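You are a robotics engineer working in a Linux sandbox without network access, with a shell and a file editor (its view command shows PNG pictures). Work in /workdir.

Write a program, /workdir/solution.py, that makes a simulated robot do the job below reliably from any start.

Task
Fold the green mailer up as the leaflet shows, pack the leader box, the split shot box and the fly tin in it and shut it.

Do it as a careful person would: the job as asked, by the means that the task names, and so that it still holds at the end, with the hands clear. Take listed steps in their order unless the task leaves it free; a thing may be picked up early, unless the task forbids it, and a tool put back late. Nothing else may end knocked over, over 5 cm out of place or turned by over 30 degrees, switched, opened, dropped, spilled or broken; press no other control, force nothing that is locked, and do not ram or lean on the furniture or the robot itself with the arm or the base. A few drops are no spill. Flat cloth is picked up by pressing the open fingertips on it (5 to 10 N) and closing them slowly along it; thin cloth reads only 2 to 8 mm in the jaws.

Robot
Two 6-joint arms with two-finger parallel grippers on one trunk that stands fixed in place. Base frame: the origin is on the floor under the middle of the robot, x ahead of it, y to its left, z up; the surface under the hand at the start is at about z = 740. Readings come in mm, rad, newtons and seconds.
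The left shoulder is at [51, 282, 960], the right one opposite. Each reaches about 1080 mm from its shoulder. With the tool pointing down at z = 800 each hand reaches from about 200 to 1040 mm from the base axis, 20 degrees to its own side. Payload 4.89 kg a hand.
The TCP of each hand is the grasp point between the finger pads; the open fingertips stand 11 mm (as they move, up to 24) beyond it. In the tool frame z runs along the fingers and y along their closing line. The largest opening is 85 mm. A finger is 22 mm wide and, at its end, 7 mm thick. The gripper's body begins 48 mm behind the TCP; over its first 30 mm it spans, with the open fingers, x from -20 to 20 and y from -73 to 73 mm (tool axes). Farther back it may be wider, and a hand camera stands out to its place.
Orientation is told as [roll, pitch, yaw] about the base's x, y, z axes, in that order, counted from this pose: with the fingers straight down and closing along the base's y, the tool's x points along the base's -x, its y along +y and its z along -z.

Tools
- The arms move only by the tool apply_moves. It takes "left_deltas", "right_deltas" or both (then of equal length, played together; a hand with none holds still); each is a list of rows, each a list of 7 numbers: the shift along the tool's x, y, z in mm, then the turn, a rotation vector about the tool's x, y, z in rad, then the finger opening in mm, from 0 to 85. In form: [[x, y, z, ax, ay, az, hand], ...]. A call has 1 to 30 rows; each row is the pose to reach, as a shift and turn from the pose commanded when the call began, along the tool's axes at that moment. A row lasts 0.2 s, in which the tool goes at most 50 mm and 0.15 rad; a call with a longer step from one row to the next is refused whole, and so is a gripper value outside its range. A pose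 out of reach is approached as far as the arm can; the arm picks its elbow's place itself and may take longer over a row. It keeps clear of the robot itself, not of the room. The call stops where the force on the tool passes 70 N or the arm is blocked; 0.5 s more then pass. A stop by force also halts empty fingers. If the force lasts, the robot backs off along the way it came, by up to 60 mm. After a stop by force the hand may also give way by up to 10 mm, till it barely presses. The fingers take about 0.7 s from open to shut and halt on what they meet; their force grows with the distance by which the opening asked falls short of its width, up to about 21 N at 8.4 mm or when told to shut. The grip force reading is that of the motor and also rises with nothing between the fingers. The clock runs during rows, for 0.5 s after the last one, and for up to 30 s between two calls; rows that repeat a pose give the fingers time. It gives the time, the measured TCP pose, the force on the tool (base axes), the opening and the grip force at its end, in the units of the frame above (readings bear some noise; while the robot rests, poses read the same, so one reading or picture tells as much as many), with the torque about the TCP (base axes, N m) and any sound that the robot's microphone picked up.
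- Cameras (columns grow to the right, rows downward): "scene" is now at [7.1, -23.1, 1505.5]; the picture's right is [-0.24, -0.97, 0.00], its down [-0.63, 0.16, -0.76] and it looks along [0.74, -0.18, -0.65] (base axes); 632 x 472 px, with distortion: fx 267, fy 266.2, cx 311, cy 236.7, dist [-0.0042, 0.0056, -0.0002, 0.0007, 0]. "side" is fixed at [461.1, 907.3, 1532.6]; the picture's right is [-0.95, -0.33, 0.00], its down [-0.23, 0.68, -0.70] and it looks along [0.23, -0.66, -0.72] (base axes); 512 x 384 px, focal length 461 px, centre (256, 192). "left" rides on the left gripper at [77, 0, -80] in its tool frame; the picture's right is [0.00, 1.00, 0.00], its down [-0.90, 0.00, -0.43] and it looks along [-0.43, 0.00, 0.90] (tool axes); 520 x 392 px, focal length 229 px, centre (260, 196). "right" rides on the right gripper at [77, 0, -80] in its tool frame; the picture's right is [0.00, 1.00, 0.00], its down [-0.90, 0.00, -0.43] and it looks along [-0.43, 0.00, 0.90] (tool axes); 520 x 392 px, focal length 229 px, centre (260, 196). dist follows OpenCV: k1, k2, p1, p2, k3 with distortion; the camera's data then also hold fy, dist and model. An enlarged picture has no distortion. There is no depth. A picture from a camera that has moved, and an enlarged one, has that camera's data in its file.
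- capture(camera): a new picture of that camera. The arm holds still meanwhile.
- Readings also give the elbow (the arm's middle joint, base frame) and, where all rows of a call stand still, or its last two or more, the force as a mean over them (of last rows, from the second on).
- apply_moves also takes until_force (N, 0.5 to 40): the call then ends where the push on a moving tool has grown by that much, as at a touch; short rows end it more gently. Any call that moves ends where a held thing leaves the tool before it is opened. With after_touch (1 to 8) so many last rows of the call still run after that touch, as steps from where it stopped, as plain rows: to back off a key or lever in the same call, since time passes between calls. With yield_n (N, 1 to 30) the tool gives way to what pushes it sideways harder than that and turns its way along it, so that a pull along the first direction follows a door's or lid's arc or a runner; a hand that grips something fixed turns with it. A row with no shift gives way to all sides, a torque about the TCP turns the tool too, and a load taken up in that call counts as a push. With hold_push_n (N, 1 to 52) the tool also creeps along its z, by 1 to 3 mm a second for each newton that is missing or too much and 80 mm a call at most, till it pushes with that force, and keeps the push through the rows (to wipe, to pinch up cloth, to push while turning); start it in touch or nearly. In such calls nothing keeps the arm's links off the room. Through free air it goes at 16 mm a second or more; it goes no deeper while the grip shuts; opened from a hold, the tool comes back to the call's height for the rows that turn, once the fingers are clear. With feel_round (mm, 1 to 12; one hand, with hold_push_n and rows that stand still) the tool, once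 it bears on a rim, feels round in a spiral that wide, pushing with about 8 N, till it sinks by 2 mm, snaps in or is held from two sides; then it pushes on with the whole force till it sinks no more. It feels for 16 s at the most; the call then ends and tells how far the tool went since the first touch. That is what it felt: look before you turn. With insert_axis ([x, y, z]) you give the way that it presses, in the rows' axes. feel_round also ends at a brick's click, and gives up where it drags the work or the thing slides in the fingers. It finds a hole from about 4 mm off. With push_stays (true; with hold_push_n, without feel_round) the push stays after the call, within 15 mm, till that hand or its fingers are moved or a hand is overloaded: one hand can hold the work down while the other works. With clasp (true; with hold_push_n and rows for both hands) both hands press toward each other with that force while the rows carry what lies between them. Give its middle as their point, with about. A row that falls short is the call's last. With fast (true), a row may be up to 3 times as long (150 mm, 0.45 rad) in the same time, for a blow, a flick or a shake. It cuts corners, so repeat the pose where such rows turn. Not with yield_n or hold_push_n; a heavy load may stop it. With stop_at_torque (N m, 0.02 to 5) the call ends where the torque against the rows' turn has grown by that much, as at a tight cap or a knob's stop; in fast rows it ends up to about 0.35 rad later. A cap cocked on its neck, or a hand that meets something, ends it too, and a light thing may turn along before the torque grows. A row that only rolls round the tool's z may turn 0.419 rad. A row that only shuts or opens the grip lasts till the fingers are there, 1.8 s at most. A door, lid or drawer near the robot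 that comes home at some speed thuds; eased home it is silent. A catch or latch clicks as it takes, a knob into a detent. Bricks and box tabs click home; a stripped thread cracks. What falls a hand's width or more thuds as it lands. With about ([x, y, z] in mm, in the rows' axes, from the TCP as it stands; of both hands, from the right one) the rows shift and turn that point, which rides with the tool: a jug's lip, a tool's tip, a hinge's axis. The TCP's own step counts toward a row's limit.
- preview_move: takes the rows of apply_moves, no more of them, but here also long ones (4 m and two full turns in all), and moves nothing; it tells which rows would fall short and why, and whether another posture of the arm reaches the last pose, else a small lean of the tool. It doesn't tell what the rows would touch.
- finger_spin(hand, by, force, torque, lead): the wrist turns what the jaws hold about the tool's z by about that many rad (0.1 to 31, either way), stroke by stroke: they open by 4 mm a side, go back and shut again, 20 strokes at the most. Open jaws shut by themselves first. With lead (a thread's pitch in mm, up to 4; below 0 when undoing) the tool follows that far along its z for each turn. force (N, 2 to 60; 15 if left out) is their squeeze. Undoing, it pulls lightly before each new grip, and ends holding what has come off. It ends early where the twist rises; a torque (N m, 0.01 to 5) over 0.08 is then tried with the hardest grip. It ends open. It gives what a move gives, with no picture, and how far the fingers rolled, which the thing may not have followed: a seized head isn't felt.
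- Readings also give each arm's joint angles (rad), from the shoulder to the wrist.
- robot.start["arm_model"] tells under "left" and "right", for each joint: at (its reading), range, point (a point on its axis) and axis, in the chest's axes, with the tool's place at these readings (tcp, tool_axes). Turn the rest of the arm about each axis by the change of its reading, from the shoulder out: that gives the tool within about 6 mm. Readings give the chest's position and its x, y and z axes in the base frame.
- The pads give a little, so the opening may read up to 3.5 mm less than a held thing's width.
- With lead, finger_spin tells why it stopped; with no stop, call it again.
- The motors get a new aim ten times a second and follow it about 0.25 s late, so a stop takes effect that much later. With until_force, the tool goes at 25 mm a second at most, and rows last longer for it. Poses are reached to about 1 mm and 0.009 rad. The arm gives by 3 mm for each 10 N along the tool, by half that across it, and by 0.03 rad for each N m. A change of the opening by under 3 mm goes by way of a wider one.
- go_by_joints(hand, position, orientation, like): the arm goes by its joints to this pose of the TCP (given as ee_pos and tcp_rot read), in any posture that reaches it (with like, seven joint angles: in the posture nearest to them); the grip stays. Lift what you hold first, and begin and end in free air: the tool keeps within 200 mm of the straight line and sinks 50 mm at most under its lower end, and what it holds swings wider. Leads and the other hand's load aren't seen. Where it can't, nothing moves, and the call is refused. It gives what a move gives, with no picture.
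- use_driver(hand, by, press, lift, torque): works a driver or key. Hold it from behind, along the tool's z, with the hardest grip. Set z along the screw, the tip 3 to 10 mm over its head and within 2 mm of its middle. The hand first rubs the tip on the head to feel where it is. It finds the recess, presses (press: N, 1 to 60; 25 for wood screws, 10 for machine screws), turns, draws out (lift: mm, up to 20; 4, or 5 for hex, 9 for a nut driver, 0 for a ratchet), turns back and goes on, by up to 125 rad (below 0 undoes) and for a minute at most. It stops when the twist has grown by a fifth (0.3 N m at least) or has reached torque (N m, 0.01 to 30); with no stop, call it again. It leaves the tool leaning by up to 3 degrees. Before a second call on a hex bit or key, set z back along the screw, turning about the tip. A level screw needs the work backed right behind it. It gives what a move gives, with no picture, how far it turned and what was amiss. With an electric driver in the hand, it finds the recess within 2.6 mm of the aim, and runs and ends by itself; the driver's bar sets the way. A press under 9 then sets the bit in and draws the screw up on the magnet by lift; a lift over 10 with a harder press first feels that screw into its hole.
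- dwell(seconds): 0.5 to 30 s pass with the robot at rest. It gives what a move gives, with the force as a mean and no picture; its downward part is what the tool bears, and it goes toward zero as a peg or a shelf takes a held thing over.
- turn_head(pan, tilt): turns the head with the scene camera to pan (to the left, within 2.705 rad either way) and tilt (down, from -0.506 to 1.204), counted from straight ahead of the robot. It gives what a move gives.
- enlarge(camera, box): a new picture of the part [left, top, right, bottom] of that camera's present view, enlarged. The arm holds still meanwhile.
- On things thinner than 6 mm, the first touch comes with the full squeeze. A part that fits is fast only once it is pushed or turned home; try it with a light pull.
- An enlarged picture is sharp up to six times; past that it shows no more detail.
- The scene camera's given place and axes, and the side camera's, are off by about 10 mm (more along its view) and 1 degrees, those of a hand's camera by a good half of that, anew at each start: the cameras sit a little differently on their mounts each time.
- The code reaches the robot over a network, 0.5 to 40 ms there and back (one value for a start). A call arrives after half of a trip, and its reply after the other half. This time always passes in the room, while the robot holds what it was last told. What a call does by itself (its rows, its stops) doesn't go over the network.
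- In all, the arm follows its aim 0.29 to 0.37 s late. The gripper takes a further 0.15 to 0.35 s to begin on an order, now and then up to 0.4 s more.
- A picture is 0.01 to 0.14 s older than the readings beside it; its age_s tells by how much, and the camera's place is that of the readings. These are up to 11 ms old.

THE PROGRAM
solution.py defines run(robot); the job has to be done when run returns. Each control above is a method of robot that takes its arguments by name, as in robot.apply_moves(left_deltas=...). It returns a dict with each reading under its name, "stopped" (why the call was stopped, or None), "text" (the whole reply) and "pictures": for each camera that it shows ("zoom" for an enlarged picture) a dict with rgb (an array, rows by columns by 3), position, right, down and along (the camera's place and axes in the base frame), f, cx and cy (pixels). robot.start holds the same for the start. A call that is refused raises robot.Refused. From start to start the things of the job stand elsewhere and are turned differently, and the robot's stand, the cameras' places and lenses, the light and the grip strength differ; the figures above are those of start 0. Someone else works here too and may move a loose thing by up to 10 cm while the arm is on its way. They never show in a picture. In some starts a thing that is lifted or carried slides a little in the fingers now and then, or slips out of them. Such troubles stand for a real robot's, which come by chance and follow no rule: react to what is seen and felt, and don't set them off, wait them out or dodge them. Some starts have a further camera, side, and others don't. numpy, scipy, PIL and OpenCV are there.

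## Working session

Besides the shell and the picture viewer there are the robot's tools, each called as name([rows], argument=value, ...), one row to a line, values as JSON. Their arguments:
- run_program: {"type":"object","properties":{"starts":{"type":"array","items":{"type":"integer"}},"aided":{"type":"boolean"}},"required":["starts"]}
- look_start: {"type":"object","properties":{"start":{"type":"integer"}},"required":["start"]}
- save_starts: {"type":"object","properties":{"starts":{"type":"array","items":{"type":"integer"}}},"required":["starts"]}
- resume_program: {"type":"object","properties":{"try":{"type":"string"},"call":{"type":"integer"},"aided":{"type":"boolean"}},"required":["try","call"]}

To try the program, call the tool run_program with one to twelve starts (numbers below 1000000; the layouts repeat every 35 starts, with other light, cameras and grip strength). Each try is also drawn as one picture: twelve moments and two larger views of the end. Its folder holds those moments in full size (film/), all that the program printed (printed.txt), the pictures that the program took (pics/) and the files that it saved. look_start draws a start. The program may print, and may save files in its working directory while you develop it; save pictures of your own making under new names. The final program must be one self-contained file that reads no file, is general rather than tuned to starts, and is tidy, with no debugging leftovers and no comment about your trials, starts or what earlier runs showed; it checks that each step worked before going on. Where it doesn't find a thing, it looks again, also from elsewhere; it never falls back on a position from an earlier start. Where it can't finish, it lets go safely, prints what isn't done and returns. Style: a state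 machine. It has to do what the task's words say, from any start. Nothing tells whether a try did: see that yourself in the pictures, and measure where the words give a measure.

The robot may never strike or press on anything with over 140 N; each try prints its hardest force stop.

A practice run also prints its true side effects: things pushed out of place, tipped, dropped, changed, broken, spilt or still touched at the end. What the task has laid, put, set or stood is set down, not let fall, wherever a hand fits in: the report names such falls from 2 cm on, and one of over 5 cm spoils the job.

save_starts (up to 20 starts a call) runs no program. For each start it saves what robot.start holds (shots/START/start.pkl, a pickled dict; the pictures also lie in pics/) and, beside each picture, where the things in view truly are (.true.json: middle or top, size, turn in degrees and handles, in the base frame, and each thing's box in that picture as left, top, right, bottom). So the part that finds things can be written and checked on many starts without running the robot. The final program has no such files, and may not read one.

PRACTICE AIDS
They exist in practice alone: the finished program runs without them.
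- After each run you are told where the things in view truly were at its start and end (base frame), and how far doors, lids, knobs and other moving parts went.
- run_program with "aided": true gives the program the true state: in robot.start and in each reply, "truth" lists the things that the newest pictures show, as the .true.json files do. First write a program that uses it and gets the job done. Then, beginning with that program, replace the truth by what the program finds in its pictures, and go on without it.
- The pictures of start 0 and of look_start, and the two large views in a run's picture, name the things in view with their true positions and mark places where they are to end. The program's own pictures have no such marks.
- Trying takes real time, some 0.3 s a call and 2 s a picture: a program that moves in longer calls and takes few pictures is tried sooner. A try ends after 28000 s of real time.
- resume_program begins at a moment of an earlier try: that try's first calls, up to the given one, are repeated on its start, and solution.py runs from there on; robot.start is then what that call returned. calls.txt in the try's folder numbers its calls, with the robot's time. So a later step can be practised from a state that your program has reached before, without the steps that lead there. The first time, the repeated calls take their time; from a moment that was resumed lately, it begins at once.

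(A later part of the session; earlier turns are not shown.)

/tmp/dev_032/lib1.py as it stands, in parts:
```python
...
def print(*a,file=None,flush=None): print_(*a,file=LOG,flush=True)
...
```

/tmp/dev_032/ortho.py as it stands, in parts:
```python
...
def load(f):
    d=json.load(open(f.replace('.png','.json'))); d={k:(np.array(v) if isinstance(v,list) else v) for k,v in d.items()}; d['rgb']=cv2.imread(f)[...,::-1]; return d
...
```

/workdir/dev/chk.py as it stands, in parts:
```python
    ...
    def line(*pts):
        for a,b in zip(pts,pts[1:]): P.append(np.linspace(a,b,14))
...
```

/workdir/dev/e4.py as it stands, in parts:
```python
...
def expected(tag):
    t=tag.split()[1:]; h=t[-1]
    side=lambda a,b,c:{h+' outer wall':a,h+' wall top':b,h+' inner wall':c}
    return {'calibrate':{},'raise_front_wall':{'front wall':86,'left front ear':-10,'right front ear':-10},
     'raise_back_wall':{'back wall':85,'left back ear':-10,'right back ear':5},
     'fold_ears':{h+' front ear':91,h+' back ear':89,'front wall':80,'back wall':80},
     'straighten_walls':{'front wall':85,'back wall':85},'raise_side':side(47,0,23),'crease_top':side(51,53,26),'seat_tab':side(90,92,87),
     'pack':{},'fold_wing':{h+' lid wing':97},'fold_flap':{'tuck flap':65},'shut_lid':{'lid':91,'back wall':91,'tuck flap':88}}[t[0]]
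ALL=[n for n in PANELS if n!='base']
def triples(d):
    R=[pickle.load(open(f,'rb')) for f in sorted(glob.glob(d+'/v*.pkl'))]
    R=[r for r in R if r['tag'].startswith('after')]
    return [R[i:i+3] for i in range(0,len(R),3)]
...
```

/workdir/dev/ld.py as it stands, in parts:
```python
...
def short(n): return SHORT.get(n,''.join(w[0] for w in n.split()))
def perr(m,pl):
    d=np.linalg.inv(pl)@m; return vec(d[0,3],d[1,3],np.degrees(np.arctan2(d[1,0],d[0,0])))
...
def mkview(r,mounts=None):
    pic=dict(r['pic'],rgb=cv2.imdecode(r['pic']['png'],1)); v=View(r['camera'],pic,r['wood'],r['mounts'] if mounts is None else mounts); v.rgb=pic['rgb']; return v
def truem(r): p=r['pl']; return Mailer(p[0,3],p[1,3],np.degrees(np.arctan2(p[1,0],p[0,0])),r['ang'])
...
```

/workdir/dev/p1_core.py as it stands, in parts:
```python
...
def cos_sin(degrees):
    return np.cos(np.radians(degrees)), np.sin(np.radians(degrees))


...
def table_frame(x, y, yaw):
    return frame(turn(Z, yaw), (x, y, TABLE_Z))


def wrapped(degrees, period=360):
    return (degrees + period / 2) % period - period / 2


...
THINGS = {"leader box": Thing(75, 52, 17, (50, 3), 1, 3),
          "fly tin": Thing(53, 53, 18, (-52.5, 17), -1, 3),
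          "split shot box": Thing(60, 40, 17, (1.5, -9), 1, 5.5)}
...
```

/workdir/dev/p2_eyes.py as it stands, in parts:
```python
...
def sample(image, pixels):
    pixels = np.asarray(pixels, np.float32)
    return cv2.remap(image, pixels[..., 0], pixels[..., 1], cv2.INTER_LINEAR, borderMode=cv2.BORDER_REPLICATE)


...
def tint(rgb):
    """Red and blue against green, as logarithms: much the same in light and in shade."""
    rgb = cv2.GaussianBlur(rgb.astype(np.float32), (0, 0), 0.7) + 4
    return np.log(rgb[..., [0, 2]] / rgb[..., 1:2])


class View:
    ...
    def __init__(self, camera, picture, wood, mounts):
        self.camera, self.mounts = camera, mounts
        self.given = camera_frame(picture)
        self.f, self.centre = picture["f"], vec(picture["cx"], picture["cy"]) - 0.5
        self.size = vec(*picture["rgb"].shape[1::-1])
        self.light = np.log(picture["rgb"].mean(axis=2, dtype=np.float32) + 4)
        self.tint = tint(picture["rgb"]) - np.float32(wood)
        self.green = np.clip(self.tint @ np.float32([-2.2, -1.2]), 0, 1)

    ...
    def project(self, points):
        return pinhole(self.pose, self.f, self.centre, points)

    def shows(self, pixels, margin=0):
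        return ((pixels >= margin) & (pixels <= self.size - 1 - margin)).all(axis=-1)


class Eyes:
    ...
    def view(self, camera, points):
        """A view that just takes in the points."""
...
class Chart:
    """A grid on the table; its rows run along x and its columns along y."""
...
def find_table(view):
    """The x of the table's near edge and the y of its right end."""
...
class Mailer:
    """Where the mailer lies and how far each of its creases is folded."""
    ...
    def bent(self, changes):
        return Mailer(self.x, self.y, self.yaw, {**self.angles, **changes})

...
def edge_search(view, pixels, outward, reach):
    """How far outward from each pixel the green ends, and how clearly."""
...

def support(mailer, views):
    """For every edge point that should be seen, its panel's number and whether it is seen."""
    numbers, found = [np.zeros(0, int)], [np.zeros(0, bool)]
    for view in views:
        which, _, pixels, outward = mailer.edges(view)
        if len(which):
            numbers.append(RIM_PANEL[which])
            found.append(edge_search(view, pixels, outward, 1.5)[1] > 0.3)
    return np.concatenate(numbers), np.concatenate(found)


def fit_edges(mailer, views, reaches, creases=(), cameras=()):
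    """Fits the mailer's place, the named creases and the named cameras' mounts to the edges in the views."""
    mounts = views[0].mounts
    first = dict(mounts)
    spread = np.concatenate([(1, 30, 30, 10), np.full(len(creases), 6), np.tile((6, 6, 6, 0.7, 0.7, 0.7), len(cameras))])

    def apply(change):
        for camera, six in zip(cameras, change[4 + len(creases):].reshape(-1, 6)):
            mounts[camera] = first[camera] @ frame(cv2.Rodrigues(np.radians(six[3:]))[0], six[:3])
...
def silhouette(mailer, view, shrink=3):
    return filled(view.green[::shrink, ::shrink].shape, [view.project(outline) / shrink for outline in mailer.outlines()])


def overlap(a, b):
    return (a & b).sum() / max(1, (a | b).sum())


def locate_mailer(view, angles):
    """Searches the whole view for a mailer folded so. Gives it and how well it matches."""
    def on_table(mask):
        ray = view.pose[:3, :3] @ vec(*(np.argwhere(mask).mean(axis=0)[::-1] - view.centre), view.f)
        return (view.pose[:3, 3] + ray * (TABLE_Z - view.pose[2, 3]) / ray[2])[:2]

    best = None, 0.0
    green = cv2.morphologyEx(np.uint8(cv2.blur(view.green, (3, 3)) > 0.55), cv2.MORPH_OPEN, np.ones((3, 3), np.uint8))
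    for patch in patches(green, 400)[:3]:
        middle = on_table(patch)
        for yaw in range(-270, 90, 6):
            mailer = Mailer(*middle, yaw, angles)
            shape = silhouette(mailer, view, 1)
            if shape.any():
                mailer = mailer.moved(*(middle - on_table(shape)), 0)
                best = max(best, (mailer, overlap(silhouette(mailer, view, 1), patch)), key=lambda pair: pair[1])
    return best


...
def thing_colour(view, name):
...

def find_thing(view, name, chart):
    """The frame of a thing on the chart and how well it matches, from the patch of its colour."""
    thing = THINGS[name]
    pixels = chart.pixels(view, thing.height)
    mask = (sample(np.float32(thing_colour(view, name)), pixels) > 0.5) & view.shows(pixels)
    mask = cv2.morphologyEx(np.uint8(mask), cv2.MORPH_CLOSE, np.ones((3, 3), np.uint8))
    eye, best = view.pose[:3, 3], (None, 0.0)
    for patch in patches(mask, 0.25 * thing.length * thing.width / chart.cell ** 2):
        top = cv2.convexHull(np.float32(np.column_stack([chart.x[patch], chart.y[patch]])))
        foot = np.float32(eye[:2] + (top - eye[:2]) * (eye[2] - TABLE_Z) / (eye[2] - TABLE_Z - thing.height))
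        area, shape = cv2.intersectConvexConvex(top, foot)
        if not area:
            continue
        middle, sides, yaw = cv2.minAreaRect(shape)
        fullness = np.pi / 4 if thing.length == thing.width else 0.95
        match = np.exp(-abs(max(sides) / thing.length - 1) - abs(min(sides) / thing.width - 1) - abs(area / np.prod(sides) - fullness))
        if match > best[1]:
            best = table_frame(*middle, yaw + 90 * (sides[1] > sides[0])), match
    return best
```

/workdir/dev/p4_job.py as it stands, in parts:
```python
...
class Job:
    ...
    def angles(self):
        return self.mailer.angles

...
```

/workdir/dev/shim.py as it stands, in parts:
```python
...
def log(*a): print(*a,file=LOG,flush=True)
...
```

View /workdir/my/a.png

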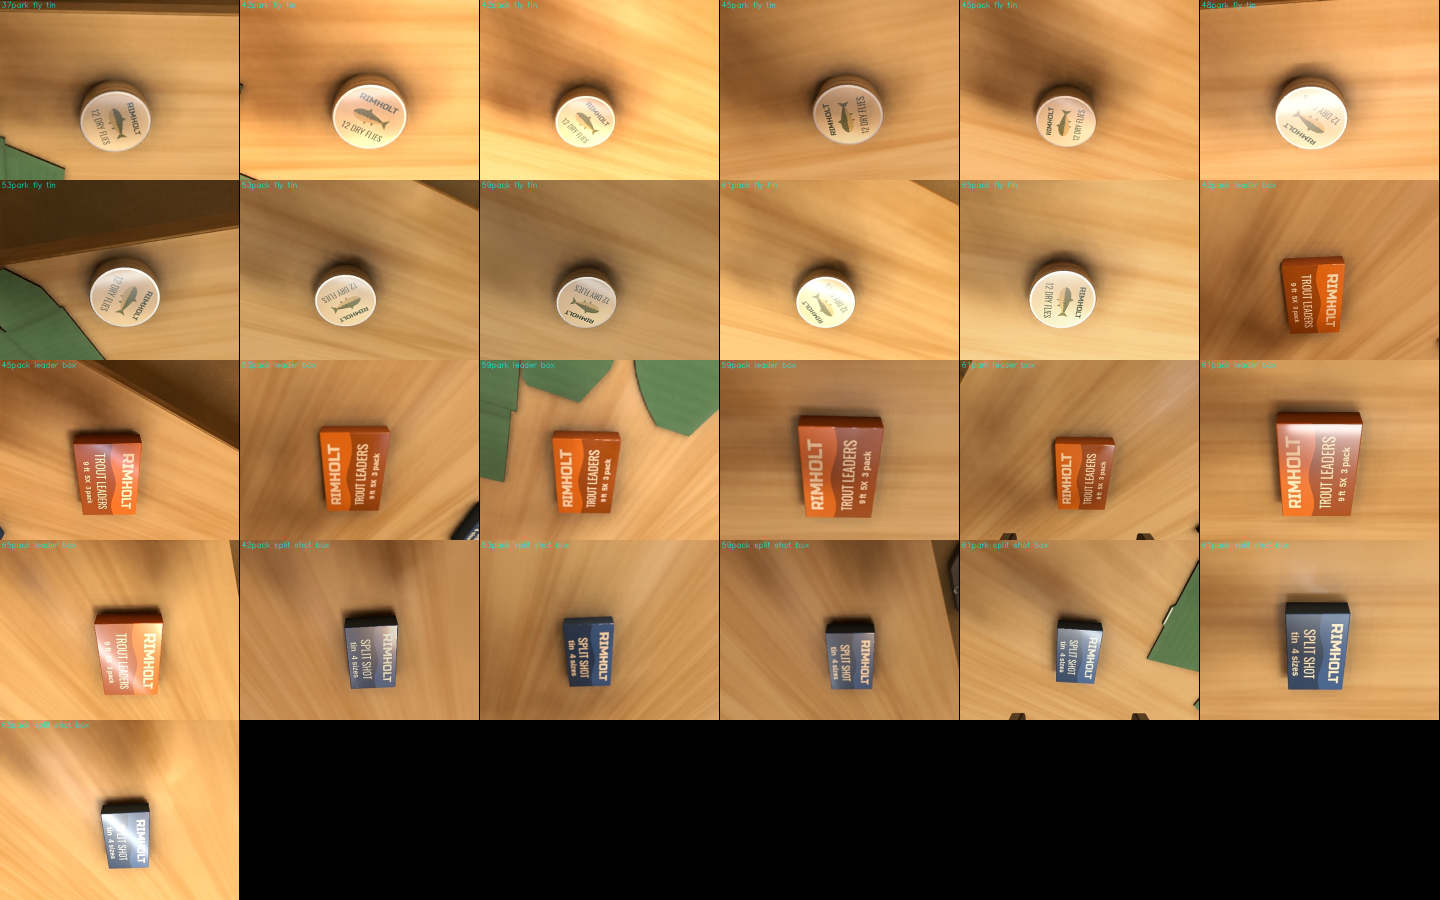

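```bash
cd /workdir; python3 - <<'EOF'
s=open('dev/p2_eyes.py').read()
i=s.index('def find_thing(')
s=s[:i]+'''def grain(image):
    """The squared slope of an image as complex numbers, alike for a rise and a fall across the same line."""
    along_x, along_y = np.gradient(np.atleast_3d(cv2.GaussianBlur(np.float32(image), (0, 0), 1.0)), axis=(0, 1))
    return ((along_x + 1j * along_y) ** 2).sum(axis=2)


def find_thing(view, name, chart, floor=0.0):
    """The frame of a thing on the chart and how well the outline and the colour of its top match there."""
    def matching(image, stencil):
        return cv2.filter2D(np.float32(image), -1, np.float32(stencil), borderType=cv2.BORDER_CONSTANT)

    thing = THINGS[name]
    pixels = chart.pixels(view, floor + thing.height)
    edges = grain(sample(view.levels, pixels))
    edges *= view.shows(pixels) / (abs(edges) + 0.0012)
    colour = sample(np.float32(thing_colour(view, name)), pixels) * view.shows(pixels)
    reach = chart.cell * (55 // chart.cell)
    patch, best = Chart((-reach, -reach), (reach + 0.1, reach + 0.1), chart.cell), (None, 0.0)
    for yaw in range(0, 180, 2 if thing.length > thing.width else 180):
        c, s = cos_sin(yaw)
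        u, v = c * patch.x + s * patch.y, c * patch.y - s * patch.x
        inward = (np.minimum(thing.length / 2 - abs(u), thing.width / 2 - abs(v)) if thing.length > thing.width
                  else thing.width / 2 - np.hypot(u, v))
        top = np.clip(inward / chart.cell + 0.5, 0, 1)
        outline = grain(top)
        outline /= abs(outline).sum()
        match = (matching(edges.real, outline.real) + matching(edges.imag, outline.imag)
                 + 0.5 * matching(colour, top / top.sum() - (1 - top) / (1 - top).sum()))
        cell = np.argmax(match)
        if match.flat[cell] > best[1]:
            best = table_frame(chart.x.flat[cell], chart.y.flat[cell], yaw), match.flat[cell]
    return best
'''
s=s.replace('''        self.light = np.log(picture["rgb"].mean(axis=2, dtype=np.float32) + 4)
''','''        self.levels = np.log(np.float32(picture["rgb"]) + 30)
        self.light = np.log(picture["rgb"].mean(axis=2, dtype=np.float32) + 4)
''')
open('dev/p2_eyes.py','w').write(s)
EOF
cat > dev/e5.py <<'EOF'
exec(open('/workdir/dev/ld.py').read())
for d in sorted(glob.glob(f'/workdir/runs/{sys.argv[1]}_*')):
    R=[pickle.load(open(f,'rb')) for f in sorted(glob.glob(d+'/v*.pkl'))]
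    def err(l,r,n):
        e=perr(l,r['th'][n]); e[2]=wrapped(e[2],180)*(n!='fly tin'); return e
    C=[r for r in R if r['tag'][:4] in('pack','park') and r['camera']!='scene']
    for k,r in enumerate(C):
        n=r['tag'][5:]; m=(160,65)[k%2]; mid=r['things'][n][:2,3]; t0=time.time()
        l,q=find_thing(mkview(r),n,Chart(mid-m,mid+m,max(.6,m/150)))
        print(d[-2:],n[:3],m,err(l,r,n),f'{q:.2f}',end='\n' if k%2 else '   ')
    for r in [r for r in R if r['tag']=='survey' and r['camera']=='scene'][::2]:
        v=mkview(r); e,end=find_table(v); t0=time.time(); o=[]
        for n in THINGS:
            l,q=find_thing(v,n,Chart((e,end),(1060,580),2.0)); o+=[n[:3],err(l,r,n),f'{q:.2f}']
        print(d[-2:],'   scene',*o,f'{time.time()-t0:.1f}s')
EOF
python3 dev/e5.py 039
```

```text
37 fly 160 [ 4.8 -2.5 -0. ] 1.14   37 fly 65 [ 1.7 -2.  -0. ] 1.02
37    scene lea [ -6.7 -14.1   2. ] 1.21 fly [-1.7 -8.9 -0. ] 1.25 spl [4.2 4.9 0. ] 1.20 4.9s
37    scene lea [-1.6 -7.6  2. ] 1.19 fly [ 4.  -6.7 -0. ] 1.28 spl [ 7.9 -3.3  0. ] 1.21 4.9s
42 fly 160 [ 7.  2. -0.] 1.09   42 fly 65 [ 6.7  2.3 -0. ] 0.96
42 lea 160 [ 0.1 -1.5  0. ] 1.17   42 lea 65 [ 0.6 -1.5  0. ] 1.14
42 fly 160 [-1.1 -1.1 -0. ] 1.33   42 fly 65 [-1. -1. -0.] 1.24
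42 spl 160 [ 0.9 -0.7  1. ] 1.11   42 spl 65 [ 0.1 -1.   1. ] 1.12
42    scene lea [ 18.4 -10.6  -2. ] 1.04 fly [ -9.7 -16.2  -0. ] 1.35 spl [-22.3 -13.2   1. ] 1.11 2.7s
42    scene lea [2.6 1.7 0. ] 1.09 fly [ 1.4 -0.4 -0. ] 1.34 spl [-0.2 -3.2  1. ] 1.11 2.7s
45 fly 160 [4.  3.9 0. ] 1.17   45 fly 65 [3.7 3.9 0. ] 1.08
45 lea 160 [-0.3 -1.   1. ] 1.12   45 lea 65 [-0.  -0.9  1. ] 1.17
45 fly 160 [-0.   0.6 -0. ] 1.33   45 fly 65 [-0.4  0.3 -0. ] 1.25
45    scene lea [-7.2 -7.5 -1. ] 1.17 fly [0.9 3.  0. ] 1.35 spl [ -8.4 -10.1  -1. ] 1.12 4.5s
45    scene lea [-4.5  2.3 -1. ] 1.18 fly [ 4.1 -5.8 -0. ] 1.32 spl [-5.7  2.2 -1. ] 1.11 4.4s
48 fly 160 [ 6.5  4.7 -0. ] 1.24   48 fly 65 [ 7.3  3.9 -0. ] 1.02
48    scene lea [23.7  3.8 -1. ] 1.09 fly [-9.  17.5 -0. ] 1.26 spl [-27.2  -6.8   0. ] 0.94 4.2s
48    scene lea [ 8.5 -2.7 -1. ] 1.05 fly [ 5.9 10.1 -0. ] 1.23 spl [-10.2  -0.5   0. ] 0.95 4.4s
53 fly 160 [ 1.9 -4.7  0. ] 1.31   53 fly 65 [ 1.1 -5.3  0. ] 1.18
53 lea 160 [ 0.7  0.3 -1. ] 1.24   53 lea 65 [ 0.4 -0.1  1. ] 1.27
53 fly 160 [ 0.9 -0.6  0. ] 1.37   53 fly 65 [ 0.8 -1.2  0. ] 1.25
53 spl 160 [-1.5 -0.7  0. ] 1.17   53 spl 65 [-0.2 -0.8  0. ] 1.23
53    scene lea [-23.9  -2.8  -1. ] 1.16 fly [14.4  0.1  0. ] 1.31 spl [23.   9.3  0. ] 1.12 2.8s
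53    scene lea [-6.1  1.8 -1. ] 1.20 fly [ 4.7 -3.9  0. ] 1.28 spl [ 4. -1.  0.] 1.16 2.8s
59 lea 160 [4.2 3.5 1. ] 1.23   59 lea 65 [ 4.3  3.  -1. ] 1.26
59 lea 160 [-1.4 -0.9  0. ] 1.20   59 lea 65 [-1. -1.  0.] 1.26
59 fly 160 [-0.5  0.9 -0. ] 1.27   59 fly 65 [-1.   0.3 -0. ] 1.16
59 spl 160 [1.5 0.4 0. ] 1.15   59 spl 65 [1.1 0.1 0. ] 1.20
59    scene lea [3.  9.6 1. ] 1.16 fly [ 10.5 -17.1  -0. ] 1.18 spl [-6.2  1.4  2. ] 1.28 4.4s
59    scene lea [1. 1. 0.] 1.13 fly [ 3.   0.3 -0. ] 1.20 spl [-3.6  0.5  0. ] 1.26 4.4s
61 lea 160 [ 6.7 -2.   0. ] 1.12   61 lea 65 [ 6.8 -1.3  0. ] 1.14
61 spl 160 [-4.8  2.5  1. ] 1.24   61 spl 65 [-6.6  2.1  1. ] 1.16
61 lea 160 [-0.6  0.3  0. ] 1.03   61 lea 65 [-0.4  0.2  0. ] 1.10
61 fly 160 [-0.7  1.  -0. ] 1.30   61 fly 65 [-0.1  0.4 -0. ] 1.18
61 spl 160 [ 0.7 -0.4  0. ] 1.35   61 spl 65 [ 0.4 -0.8  0. ] 1.35
61    scene lea [-27.7   5.9   0. ] 1.13 fly [-8.4 28.5 -0. ] 1.38 spl [  6.1 -36.5  -3. ] 1.13 5.0s
61    scene lea [8. 0. 0.] 1.11 fly [ 2.8 -0.4 -0. ] 1.37 spl [-8. -5. -2.] 1.19 4.5s
65 lea 160 [1.2 0.7 0. ] 0.87   65 lea 65 [0.3 0.4 0. ] 0.93
65 fly 160 [-0.3 -0.4 -0. ] 1.31   65 fly 65 [-0.3 -0.8 -0. ] 1.20
65 spl 160 [1.  0.6 0. ] 1.36   65 spl 65 [0.2 0.4 0. ] 1.40
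65    scene lea [-8.5 -5.3  0. ] 1.22 fly [ -3.7 -15.7  -0. ] 1.27 spl [-9.9 -6.9  0. ] 1.15 5.2s
65    scene lea [-3.2 -2.7  0. ] 1.22 fly [-0.6 -6.  -0. ] 1.27 spl [-4.7 -3.9  0. ] 1.13 5.2s
```

```bash
cd /workdir
python3 - <<'EOF'
import pickle
s=pickle.load(open('/workdir/shots/0/start.pkl','rb'))
for h in ('left','right'):
    m=s['arm_model'][h]
    js=m['joints'] if 'joints' in m else m
    print([j['range'] for j in js])
EOF
for s in 37 45 48; do grep -B4 ">> FAIL" runs/039_start$s/log.txt | cut -c1-330; done; grep -A12 "== pack" runs/039_start65/log.txt | cut -c1-170 | sed -n 1,42p
```

```text
 246 t571 L(-180,-73,240.7)g85 R(180,-72,237.6)g85 | 
>> after seat_tab left [648.    2.4 -87.1] low=90 lwt=92 liw=87
== pack leader box real 808
 250 t575 R(327,7,148.8)g76 |  right hand out of reach, approached as far as the arm can: row 15 (row 15: joint 6 at its end (1 is at the shoulder); short by 11.0 mm and 0.122 rad)
>> FAIL a hand was held up on its way
 264 t581 L(-179,-68,239.1)g85 R(178,-71,238.5)g85 | lwt=55
>> after pack fly tin [563.2  -3.  -86.7] low=40 lwt=55 lbe=80
== pack split shot box real 806
 268 t584 R(369,-16,144.9)g64 |  right hand out of reach, approached as far as the arm can: row 14 (row 14: joint 6 at its end (1 is at the shoulder); short by 18.0 mm and 0.14 rad)
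>> FAIL a hand was held up on its way
 236 t535 L(-180,-70,239.7)g85 R(179,-74,237.2)g85 | 
>> after seat_tab left [597.  -76.4 -88.2] low=90 lwt=93 liw=86
== pack leader box real 790
 240 t540 R(551,374,114.3)g76 |  right hand out of reach, approached as far as the arm can: row 20 (row 20: joint 3 at its end (1 is at the shoulder); short by 37.0 mm and 0.14 rad)
>> FAIL a hand was held up on its way
== pack leader box real 848
 236 t548 R(348,-32,100.2)g76 | 
>> close leader box 160 True [-22.3  -4.1 -18.1]
>> close leader box 65 True [-21.7  10.4  32.2]
 239 t549 R(341,-30,36.9)g76 | 
 240 t551 R(341,-32,6.9)g50 | lea=(612,-335,751,64,0)
 241 t552 R(341,-33,27.4)g40 | lea=(612,-335,748,64,0)
 242 t553 R(341,-32,27.4)g40 |  stopped in row 2 (right hand): HELD
 243 t556 L(-179,-75,239.9)g85 R(251,-40,99.5)g40 | 
 244 t558 R(31,-5,96.8)g40 | 
 245 t560 R(47,-1,17.5)g40 | 
 246 t562 R(47,-1,17.1)g58 | 
 247 t564 R(23,-8,104.6)g58 | 
--
== pack fly tin real 870
 252 t571 L(-312,57,102.2)g77 | 
>> close fly tin 160 True [ 3.9  0.9 -0. ]
>> close fly tin 65 True [5.3 0.3 0. ]
 255 t572 L(-313,49,37.3)g77 | 
 256 t574 L(-312,48,9.3)g52 | fly=(700,314,754,6,0)
 257 t576 L(-312,48,31.2)g52 | fly=(700,315,776,6,0)
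 258 t577 L(-247,-42,100.9)g52 | fly=(609,248,845,-10,17)
 259 t579 L(-29,5,106.2)g52 | fly=(-29,8,107,-10,17)
 260 t582 L(-50,12,19.9)g52 | fly=(-49,15,21,-10,17)
 261 t583 L(-50,12,16.9)g59 | fly=(-51,15,12,-10,0)
 262 t586 L(-25,5,105.3)g59 | 
== observe real 890
--
== pack split shot box real 895
 267 t591 R(387,155,104.9)g65 | 
>> close split shot box 160 True [3.8 0.4 1.1]
>> close split shot box 65 True [3.7 0.4 0.3]
 270 t592 R(384,156,37.2)g65 | 
 271 t594 R(381,156,9.8)g40 | spl=(798,-378,751,60,0)
 272 t596 R(381,156,32.2)g40 | spl=(798,-377,774,60,0)
 273 t598 R(251,-40,100.6)g40 | spl=(606,-248,842,0,17)
 274 t601 R(-23,-17,103.2)g40 | spl=(-24,-14,105,0,17)
 275 t603 R(-2,-13,18.4)g40 | spl=(-3,-9,20,0,17)
 276 t605 R(-2,-13,18.3)g46 | fly=(-53,16,12,-12,0) spl=(-1,-9,11,-1,0)
 277 t608 R(-25,-20,104.8)g46 | 
== observe real 918Traceback (most recent call last):
  File "<stdin>", line 6, in <module>
TypeError: string indices must be integers, not 'str'
```

```bash
cd /workdir; cat > /tmp/v3.py <<'EOF'
import sys; sys.path.insert(0,'/workdir/dev')
from e4 import *
for st in (59,53,65,61):
    for T in triples(f'/workdir/runs/039_start{st}'):
        if 'pack' not in T[0]['tag']: continue
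        r=T[-1]; mid=r['pl'][:2,3]; inv=np.linalg.inv(r['pl']); o=[]
        for n in THINGS:
            res=[find_thing(mkview(x),n,Chart(mid-(70,110),mid+(70,110),1.0),3) for x in T]
            l,q=max(res,key=lambda p:p[1]); t=(inv@r['th'][n])[:2,3]
            o+=[n[:3],'IN ' if abs(t).max()<90 else 'out',' '.join(f'{q:.2f}' for _,q in res),(inv@l)[:2,3]-t if abs(t).max()<90 else '','|']
        print(st,*o)
    # false positives in overview
    r=[pickle.load(open(f,'rb')) for f in sorted(glob.glob(f'/workdir/runs/039_start{st}/v001.pkl'))][0]
    v=mkview(r); e,end=find_table(v); o=[]
    for n in THINGS:
        v=mkview(r); l,q=find_thing(v,n,Chart((e,end),(1060,580),2.0)); p=v.project(l[:3,3]+9*Z).astype(int)
        v.levels[p[1]-22:p[1]+22,p[0]-25:p[0]+25]=np.median(v.levels[p[1]-30:p[1]+30,p[0]-35:p[0]+35],axis=(0,1)); v.tint[p[1]-22:p[1]+22,p[0]-25:p[0]+25]=0
        l,q=find_thing(v,n,Chart((e,end),(1060,580),2.0)); o+=[n[:3],f'{q:.2f}',l[:2,3]]
    print('   without:',*o)
EOF
python3 /tmp/v3.py
```

```text
59 lea IN  1.00 1.21 0.80 [-1.   0.4] | fly out 0.38 0.44 0.37  | spl out 0.70 0.62 0.60  |
59 lea IN  1.00 1.20 0.81 [-1.   0.4] | fly IN  1.36 0.74 1.43 [-1.9  1.5] | spl out 0.71 0.61 0.60  |
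59 lea IN  0.99 1.26 0.92 [-1.   0.4] | fly IN  1.36 0.75 1.41 [-1.9  1.5] | spl IN  0.90 1.32 1.23 [-1.   0.4] |
   without: lea 0.65 [ 492. -324.] fly 0.70 [882.  38.] spl 0.60 [876.  38.]
53 lea IN  0.89 1.18 0.87 [-1. -0.] | fly out 0.41 0.38 0.37  | spl out 0.65 0.62 0.63  |
53 lea IN  0.88 1.19 0.86 [-1. -0.] | fly IN  1.33 0.74 1.42 [-3. -1.] | spl out 0.66 0.62 0.64  |
53 lea IN  0.89 1.19 0.88 [-1. -1.] | fly IN  1.33 0.74 1.43 [-2. -1.] | spl out 0.65 0.63 0.64  |
   without: lea 0.70 [ 904. -388.] fly 0.51 [ 906. -400.] spl 0.55 [ 756. -424.]
65 lea out 0.66 0.44 0.43  | fly out 0.39 0.25 0.28  | spl out 0.52 0.50 0.58  |
65 lea out 0.65 0.48 0.53  | fly IN  1.22 0.76 1.33 [-2. -0.] | spl out 0.53 0.55 0.59  |
65 lea out 0.73 0.56 0.60  | fly IN  1.20 0.73 1.31 [-1.2 -0. ] | spl IN  0.76 1.24 1.28 [-1.2 -1. ] |
   without: lea 0.55 [ 790. -390.] fly 0.50 [ 664. -258.] spl 0.58 [956. 178.]
61 lea IN  0.95 1.21 0.52 [-0.6  0.3] | fly out 0.41 0.41 0.34  | spl out 0.72 0.65 0.51  |
61 lea IN  0.95 1.21 0.56 [-0.9  0.9] | fly IN  1.34 0.49 1.43 [-0.9  0.9] | spl out 0.72 0.63 0.46  |
61 lea IN  0.94 1.27 0.63 [-0.8  1.2] | fly IN  1.34 0.47 1.44 [-1.9  0.3] | spl IN  0.84 1.20 1.38 [-0.8  1.2] |
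   without: lea 0.78 [ 794. -210.] fly 0.51 [674. 200.] spl 0.55 [ 616. -288.]
```

```bash
cd /workdir; python3 - <<'EOF'
import pickle
s=pickle.load(open('/workdir/shots/0/start.pkl','rb'))
m=s['arm_model']['right']; print({k:(v if k in('range','at') else '...') for k,v in m.items()}); print(s['arm_model']['left'].get('range'))
EOF
cat dev/t2.py; cat dev/t3.py; sed -n 12,75p dev/chk.py
```

```text
{'at': [0.05568, 0.20473, 0.0, 1.63066, 1.83539, 1.5708, 0.05585], 'range': [[-2.96706, 2.96706], [-1.65806, 1.95477], [0.0, 0.0], [0.03491, 2.86234], [-1.15192, 4.76475], [-2.96706, 2.96706], [-3.05433, 3.05433]], 'point': '...', 'axis': '...', 'slides': '...', 'tcp': '...', 'tool_axes': '...'}
[[-2.96706, 2.96706], [-1.65806, 1.95477], [0.0, 0.0], [0.03491, 2.86234], [-1.15192, 4.76475], [-2.96706, 2.96706], [-3.05433, 3.05433]]
import pickle,json,glob,time
exec(open('/workdir/dev/chk.py').read()); np.set_printoptions(precision=0)
T=[]
for s in range(35):
    d=pickle.load(open(f'shots/{s}/start.pkl','rb')); tr={t['name']:t for f in glob.glob(f'shots/{s}/pics/*.true.json') for t in json.load(open(f))['things']}
    M={c:np.eye(4) for c in CAMERAS}; V=[]
    for c in CAMERAS:
        v=View(c,d['pictures'][c],(0,0),M); px=Chart((600,-500),(1000,500),10).pixels(v); ok=v.shows(px); l=sample(v.light,px)[ok]
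        V.append(View(c,d['pictures'][c],np.median(sample(v.tint,px)[ok][l>np.median(l)],0),M))
    m,q=locate_mailer(V[0],{}); m=fit_edges(m,V[:1],(15,8,4)); m=fit_edges(m,V,(30,20,12,8,5,3,3),cameras=CAMERAS)
    th={n:table_frame(*tr[n]['centre'][:2],tr[n]['yaw']) for n in THINGS if n in tr}
    t0=time.time(); b=Bench(V[0],m,th); g=b.workplace(); st=b.slide_path(m,g,th); way=b.in_the_way(th,st); t1=time.time()
    im=sample(d['pictures']['scene']['rgb'],TABLE.pixels(V[0])).copy(); im[b.room==0]=im[b.room==0]//2+(0,0,127)
    nr=b.needed_room(st); im[abs(nr)<3]=255
    for n in way:
        f=b.parking_spot(n,th,st); cv2.line(im,tuple(map(int,TABLE.cells(th[n][:2,3]))),tuple(map(int,TABLE.cells(f[:2,3]))),(255,0,0),1); th[n]=f@frame(turn(Z,90)); cv2.polylines(im,[np.int32(TABLE.cells(thing_outline(n,th[n])))],True,(255,0,0))
    for p in TABLE.cells(blank_points(st[-1:],RIM_POINT[RIM_CUT]))[0]: cv2.circle(im,tuple(map(int,p)),1,(0,255,0),-1)
    st2=r=b.slide_path(m,g,th); K=[]
    while len(r)>1 and len(K)<5:
        c,p=b.stroke(r); K.append(len(p))
        if len(p)<2: break
        r=b.slide_path(Mailer(*blank_points(p[-1:],(0,0,0))[0,0].round(6),p[-1,2],{}),g,th) if len(p)<len(r) else []
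    print(s,f'edge {b.edge:.0f} end {b.end:.0f} yaw {wrapped(m.yaw+90):.0f} goal',g[:2]-(40,0),f'wall {g[1]-b.end:.0f}',len(st),K,f'room {30-b.crowding(st,30).max():.0f}/{30-b.crowding(st,30)[0]:.0f}/{50-b.crowding(st,50)[-1]:.0f} over {b.edge-blank_points(st,RIM_POINT)[...,0].min():.0f}',[n[0] for n in way],b.in_the_way(th,st2),f'{t1-t0:.1f}s')
    T.append(im[::-1,::-1][30:,40:])
for k,rows in enumerate([((10,11,13),(14,26,32),(33,5,7),(2,3,9))]):
    cv2.imwrite('my/a.png',np.vstack([np.hstack([T[i] for i in r]) for r in rows])[...,::-1])
exec(open('/workdir/dev/chk.py').read())
import sys
def side(h,o,t,i): return {h+' outer wall':o,h+' wall top':t,h+' inner wall':i}
SEQ=[(('raise_front_wall',),{'front wall':88}),(('raise_back_wall',),{'back wall':86}),(('fold_ears','right'),{'right front ear':90,'right back ear':90}),(('fold_ears','left'),{'left front ear':90,'left back ear':90}),(('straighten_walls',),{})]
for h in ('right','left'): SEQ+=[(('raise_side',h),side(h,48,0,23)),(('crease_top',h),side(h,52,52,25)),(('roll_side',h),side(h,90,93,87)),(('seat_tab',h),{})]
SEQ+=[(('fold_wing','right'),{'right lid wing':97}),(('fold_wing','left'),{'left lid wing':97}),(('fold_flap','left'),{'tuck flap':65}),(('shut_lid','left'),{'lid':91,'tuck flap':88})]
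d=Dry({},float(sys.argv[3])); d.world=table_frame(float(sys.argv[1]),float(sys.argv[2]),-90); L=d.lim
_g=Dry.go
def go3(s,*a,**k):
    s.lim=L if s.n<1 else -99; _g(s,*a,**k)
Dry.go=go3
for st,res in SEQ:
    print(*st); d.n=0 if st[0]!='seat_tab' else 1; getattr(d,st[0])(*st[1:]); d.angles.update(res)
    if st[0]!='roll_side': d.n=-1; d.observe()
    P=np.vstack(P); P=np.vstack([P*(i,j,-1) for i in(-1,1) for j in(-1,1)])
    box=lambda x,y,h:np.array(np.meshgrid(np.linspace(*x,6),np.linspace(*y,6),-np.linspace(*h,8))).reshape(3,-1).T
    return np.vstack([P,box((65,95),(-21,21),(L+84,L+125)),box((-55,-32),(-18,18),(L+84,L+125))])
def clearance(pose,angles,skip=()):
    out={}; F=panel_frames(angles)
    for part,pts in (('f',finger_points(pose.gap)),('b',body_points(pose.gap))):
        W=pose.tip+pts@pose.axes.T
        if part=='b': out['table/b']=W[:,2].min()
        for n,p in PANELS.items():
            if n in skip and part=='f': continue
            q=carry(np.linalg.inv(F[n]),W); q=q[abs(q[:,2]-1.5)<25]
            if not len(q): continue
            a=p.outline; d=np.roll(a,-1,0)-a; t=np.clip(((q[:,None,:2]-a)*d).sum(2)/(d*d).sum(1),0,1)
            e=np.linalg.norm(q[:,None,:2]-a-t[...,None]*d,axis=2).min(1)*~within(a,q)
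            out[n+'/'+part]=np.hypot(e,np.maximum(abs(q[:,2]-1.5)-1.5,0)).min()
    return out
def hands_apart(a,b):
    from scipy.spatial import cKDTree
    A,B=(p.tip+np.vstack([finger_points(p.gap),body_points(p.gap)])@p.axes.T for p in (a,b))
    return cKDTree(A).query(B)[0].min()
class Dry(Job):
    place=angles=None
    def __init__(s,angles,lim=7):
        s.place=np.eye(4); s.angles=dict(angles); s.hands=Hands.__new__(Hands); s.hands.aimed={h:s.lookout(h) for h in HANDS}; s.hands.wait=lambda t:None; s.skip=('base',); s.n=0; s.lim=lim
    def snap(s,*a,**k): pass
    def view(s,*a,**k): pass
    def really_at(s,h): return s.at(h)
    def rub_up(s,*a): pass
    def go(s,paths,step=45,spin=.14):
        rows=s.hands.interpolate(paths,8,.14); s.n+=1; worst={}
        for i in range(len(next(iter(rows.values())))):
            for h in rows:
                s.hands.aimed[h]=rows[h][i]
                for k,d in clearance(rows[h][i],s.angles,s.skip).items(): worst[h[0]+':'+k]=min(worst.get(h[0]+':'+k,99),d)
            worst['hands']=min(worst.get('hands',99),hands_apart(*s.hands.aimed.values())-10)
        w={k:round(d) for k,d in worst.items() if d<s.lim}
        if w: print(' go',s.n,w)
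        return True
def arm_points(hand,pose):
    """world pose -> wrist3 centre, wrist2 centre, forearm end, elbow, shoulder; reach margin"""
    s=SIDE[hand]; z=pose.axes[:,2]; W=pose.tip-(tip_length(pose.gap)+242)*z; S=vec(60,-s*420,960)
    d=(W-S)[:2]; a=np.arctan2(d[1],d[0])-s*np.arcsin(127/np.linalg.norm(d)); fwd=vec(np.cos(a),np.sin(a),0); left=np.cross(Z,fwd)
    a5=unit(np.cross(z,left)); V=W-100*a5; E=V-s*127*left
    r=np.linalg.norm(E-S); e=(E-S)/r; x=(425**2-392**2+r*r)/(2*r); h=np.sqrt(max(0,425**2-x*x)); K=S+x*e+h*np.cross(e,left)
    roll=np.degrees(np.arctan2(-pose.axes[:,0]@np.cross(z,a5),-pose.axes[:,0]@a5))
    return dict(W=W,V=V,E=E,K=K,S=S,margin=817-r,roll=roll,sing=np.degrees(np.arccos(abs(z@left))),a5=a5,left=left)
def arm_caps(hand,pose):
    A=arm_points(hand,pose); z=pose.axes[:,2]; s=SIDE[hand]
    segs=[(A['W']-50*z,A['W']+100*z),(A['V']-50*A['a5'],A['W']),(A['E']-s*50*A['left'],A['V']),(A['E'],A['K'])]
    return np.vstack([np.linspace(a,b,12) for a,b in segs]),A
_go=Dry.go
def go2(s,paths,step=45,spin=.14):
    rows=s.hands.interpolate(paths,15,.14); cur=dict(s.hands.aimed); w={}; P=getattr(s,'world',table_frame(700,-60,-90))
    for i in range(len(next(iter(rows.values())))):
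        cur.update({h:rows[h][i] for h in rows}); C={h:arm_caps(h,placed(P,cur[h])) for h in HANDS}
        for h in rows:
            pts,A=C[h]
            for k,v,lim in (('wall',pts[:,1].min()-P[1,3]+535,0),('armz',pts[:,2].min()-740-45,25),('reach',A['margin'],15),('roll',175-abs(A['roll']),10),('sing',A['sing'],20)):
                if v<lim: w[h[0]+':'+k]=min(w.get(h[0]+':'+k,999),round(v))
        d=np.linalg.norm(C['left'][0][:,None]-C['right'][0],axis=2).min()-90
        if d<25: w['arms']=min(w.get('arms',999),round(d))
    _go(s,paths,step,spin)
    if w: print(' go',s.n,'ARM',w)
Dry.go=go2
```

```bash
cd /workdir; python3 - <<'EOF'
s=open('dev/p2_eyes.py').read()
a=s.index('def support('); b=s.index('def fit_edges(')
s=s[:a]+'''def support(mailer, views):
    """For every edge point that should be seen, whether it is."""
    found = [[False]]
    for view in views:
        which, _, pixels, outward = mailer.edges(view)
        if len(which):
            found.append(edge_search(view, pixels, outward, 1.5)[1] > 0.3)
    return np.concatenate(found)


'''+s[b:]
a=s.index('def locate_mailer(')
s=s[:a]+'''def likeness(mailer, views):
    """How well the mailer's edges and its silhouette match the views."""
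    cover = np.mean([overlap(silhouette(mailer, view), view.green[::3, ::3] > 0.5) for view in views])
    return cover + (support(mailer, views) - 0.6).sum() / 500


def follow(guesses, views, creases):
    """The mailer that matches best, found from the guesses and by trying other angles of the named creases."""
    def refit(mailer):
        return fit_edges(fit_edges(mailer, views, (12, 8)), views, (8, 5, 3, 2), list(mailer.angles))

    def best(mailers):
        return max(mailers, key=lambda mailer: likeness(mailer, views))

    mailer = refit(guesses[0])
    other = best([mailer, *map(refit, guesses[1:])])
    for name in creases:
        other = refit(best([other] + [other.bent({name: angle}) for angle in range(-15, 125, 7)]))
    return other if likeness(other, views) > likeness(mailer, views) + 0.02 else mailer


'''+s[a:]
open('dev/p2_eyes.py','w').write(s)
EOF
cat > dev/e6.py <<'EOF'
import sys; sys.path.insert(0,'/workdir/dev')
from e4 import *
def show(m,r): return ' '.join(f"{short(k)}={m.angles[k]:.0f}/{r['ang'].get(k,0):.0f}" for k in ALL if abs(m.angles[k]-r['ang'].get(k,0))>8.5)
for st in sys.argv[1:]:
    nominal={}; m=None; print('##',st); prev=None
    for T in triples(f'/workdir/runs/039_start{st}'):
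        r=T[-1]; views=[mkview(x) for x in T]; e=expected(r['tag'])
        if m is None: m=truem(r)
        g=[Mailer(m.x,m.y,m.yaw,{**nominal,**e}),m]; o=''
        if prev and e:
            k=follow(g,prev[0],e); o=f'| no effect: {show(k,prev[1])} d={likeness(k,prev[0])-likeness(follow(g[:1],prev[0],()),prev[0]):.2f}'
        t0=time.time(); m=follow(g,views,e); dt=time.time()-t0
        nominal.update({k:v if abs(m.angles[k]-v)<12 else m.angles[k] for k,v in e.items()})
        print(f"{r['tag'][6:22]:16s}",perr(m.place,r['pl']),f'{support(m,views).mean():.2f} {likeness(m,views):.2f} {dt:.0f}s',show(m,r),o); prev=views,r
EOF
(python3 dev/e6.py 53 > /tmp/a.txt &  python3 dev/e6.py 42 > /tmp/b.txt; wait); cat /tmp/a.txt; head -14 /tmp/b.txt
```

```text
## 53
calibrate        [-0.5 -0.9  0.3] 0.92 1.35 0s  
raise_front_wall [-0.5 -0.5  0.2] 0.93 1.31 2s  | no effect:  d=0.39
raise_back_wall  [-0.  -0.3 -0.3] 0.98 1.28 2s  | no effect:  d=0.51
fold_ears right  [-0.7  0.   0.2] 0.90 1.28 2s  | no effect:  d=0.10
fold_ears left   [-0.7 -0.1 -0.4] 0.92 1.32 2s  | no effect:  d=0.11
straighten_walls [ 0.4 -0.2  0.6] 0.94 1.31 1s  | no effect:  d=0.00
raise_side right [-0.2 -0.3  0.1] 0.90 1.25 2s  | no effect:  d=0.34
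crease_top right [-0.4 -0.8  0.2] 0.93 1.29 2s  | no effect:  d=0.11
seat_tab right   [-0.1  0.4  0.3] 0.92 1.26 2s  | no effect:  d=0.16
raise_side left  [-0.7 -0.5  0.2] 0.92 1.23 2s  | no effect:  d=0.32
crease_top left  [-0.3  0.3  0.5] 0.89 1.21 2s  | no effect:  d=0.16
seat_tab left    [ 0.  -0.3  0.1] 0.89 1.19 2s  | no effect:  d=0.15
pack leader box  [0.2 0.  0.3] 0.91 1.16 0s  
pack fly tin     [0.3 0.  0.3] 0.90 1.14 0s  
pack split shot  [ 0.1 -0.1  0.2] 0.90 1.14 0s  
fold_wing right  [-0.4 -0.4 -0.1] 0.91 1.13 1s  | no effect:  d=0.13
fold_wing left   [-0.3 -1.2  0.2] 0.89 1.09 1s  | no effect:  d=0.14
fold_flap left   [-0.7 -1.   0.3] 0.88 1.03 1s  | no effect:  d=0.33
shut_lid left    [-0.4 -0.9  0.1] 0.83 0.94 2s lid=125/52 T=88/57 | no effect: T=122/66 d=0.54
## 42
calibrate        [0.3 0.4 0.2] 0.92 1.32 0s  
raise_front_wall [0.3 0.4 0.4] 0.92 1.27 2s  | no effect:  d=0.37
raise_back_wall  [ 0.1  0.3 -0.1] 0.97 1.22 2s  | no effect:  d=0.49
fold_ears right  [-0.1  1.1  0.1] 0.93 1.25 2s  | no effect:  d=0.10
fold_ears left   [ 0.1  1.  -0. ] 0.92 1.25 2s  | no effect:  d=0.08
straighten_walls [-0.  -0.1 -0. ] 0.96 1.26 1s  | no effect:  d=0.00
raise_side right [0.5 0.2 0.7] 0.93 1.21 2s  | no effect:  d=0.32
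crease_top right [0.1 1.  0.4] 0.93 1.20 2s  | no effect:  d=0.16
seat_tab right   [0.5 1.  0.7] 0.94 1.19 2s rwt=64/55 riw=44/53 | no effect:  d=0.16
raise_side left  [0.7 0.4 0.7] 0.89 1.14 2s  | no effect:  d=0.32
crease_top left  [0.2 1.1 0.5] 0.89 1.18 2s  | no effect:  d=0.16
seat_tab left    [0.4 1.  0.4] 0.93 1.18 2s lwt=44/93 liw=104/86 | no effect: lbe=87/96 d=0.15
pack leader box  [0.6 0.8 0.5] 0.91 1.13 0s lwt=43/93 liw=105/86 
```

```bash
cd /workdir; python3 - <<'EOF'
s=open('dev/p2_eyes.py').read()
a=s.index('    mailer = refit(guesses[0])'); b=s.index('def locate_mailer(')
s=s[:a]+'''    fits = list(map(refit, guesses))
    expected = fits[0]
    for name in creases:
        fits = [refit(best([fit] + [fit.bent({name: angle}) for angle in range(-15, 115, 7)])) for fit in fits]
    return best(fits) if likeness(best(fits), views) > likeness(expected, views) + 0.045 else expected


'''+s[b:]
s=s.replace("(support(mailer, views) - 0.6).sum() / 500","(support(mailer, views) - 0.5).sum() / 500")
open('dev/p2_eyes.py','w').write(s)
EOF
cat > dev/e6.py <<'EOF'
import sys; sys.path.insert(0,'/workdir/dev')
import e4
from e4 import *
src=open('/workdir/dev/p2_eyes.py').read(); exec(src[src.index('def follow('):src.index('def locate_mailer(')].replace('+ 0.045','- 1'))
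def show(m,r): return ' '.join(f"{short(k)}={m.angles[k]:.0f}/{r['ang'].get(k,0):.0f}" for k in ALL if abs(m.angles[k]-r['ang'].get(k,0))>9.5)
for st in sys.argv[1:]:
    nominal={}; m=None; print('\n##',st,end=' '); prev=None
    for T in triples(f'/workdir/runs/039_start{st}'):
        r=T[-1]; views=[mkview(x) for x in T]; e=expected(r['tag'])
        if m is None: m=truem(r)
        if st in('42','61','45') and 'pack' in r['tag']: break
        g=[Mailer(m.x,m.y,m.yaw,{**nominal,**e}),m]
        k=follow(g,views,e); m=follow(g[:1],views,()); d=likeness(k,views)-likeness(m,views)
        if d>0.012: print(f"[{r['tag'][6:22]} d={d:.3f}",show(k,r),end='] ')
        if d>0.045: m=k
        nominal.update({k:v if abs(m.angles[k]-v)<12 else m.angles[k] for k,v in e.items()})
EOF
(python3 dev/e6.py 53 65 37 61 > /tmp/a.txt &  python3 dev/e6.py 42 59 48 45 > /tmp/b.txt; wait); cat /tmp/a.txt /tmp/b.txt
```

```text
## 53 [seat_tab left d=0.019 lwt=113/92 liw=6/87] [shut_lid left d=0.105 ] 
## 65 [seat_tab right d=0.037 rwt=114/93 riw=13/86] [seat_tab left d=0.014 lwt=114/93 liw=6/86] [shut_lid left d=0.125 ] 
## 37 [seat_tab right d=0.017 rwt=113/94 riw=6/85] [seat_tab left d=0.020 lwt=112/92 liw=13/87] 
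## 61 [seat_tab right d=0.171 ] [seat_tab left d=0.120 lwt=76/53 liw=28/52] 
## 42 [seat_tab right d=0.140 ] [seat_tab left d=0.032 lwt=112/93 liw=6/86] 
## 59 [shut_lid left d=0.047 lid=124/91] 
## 48 [crease_top right d=0.016 ] [seat_tab right d=0.023 rwt=113/94 riw=13/86] [seat_tab left d=0.016 lwt=44/93 liw=111/86] 
## 45 [seat_tab left d=0.144 lwt=82/51 liw=25/58] 
```

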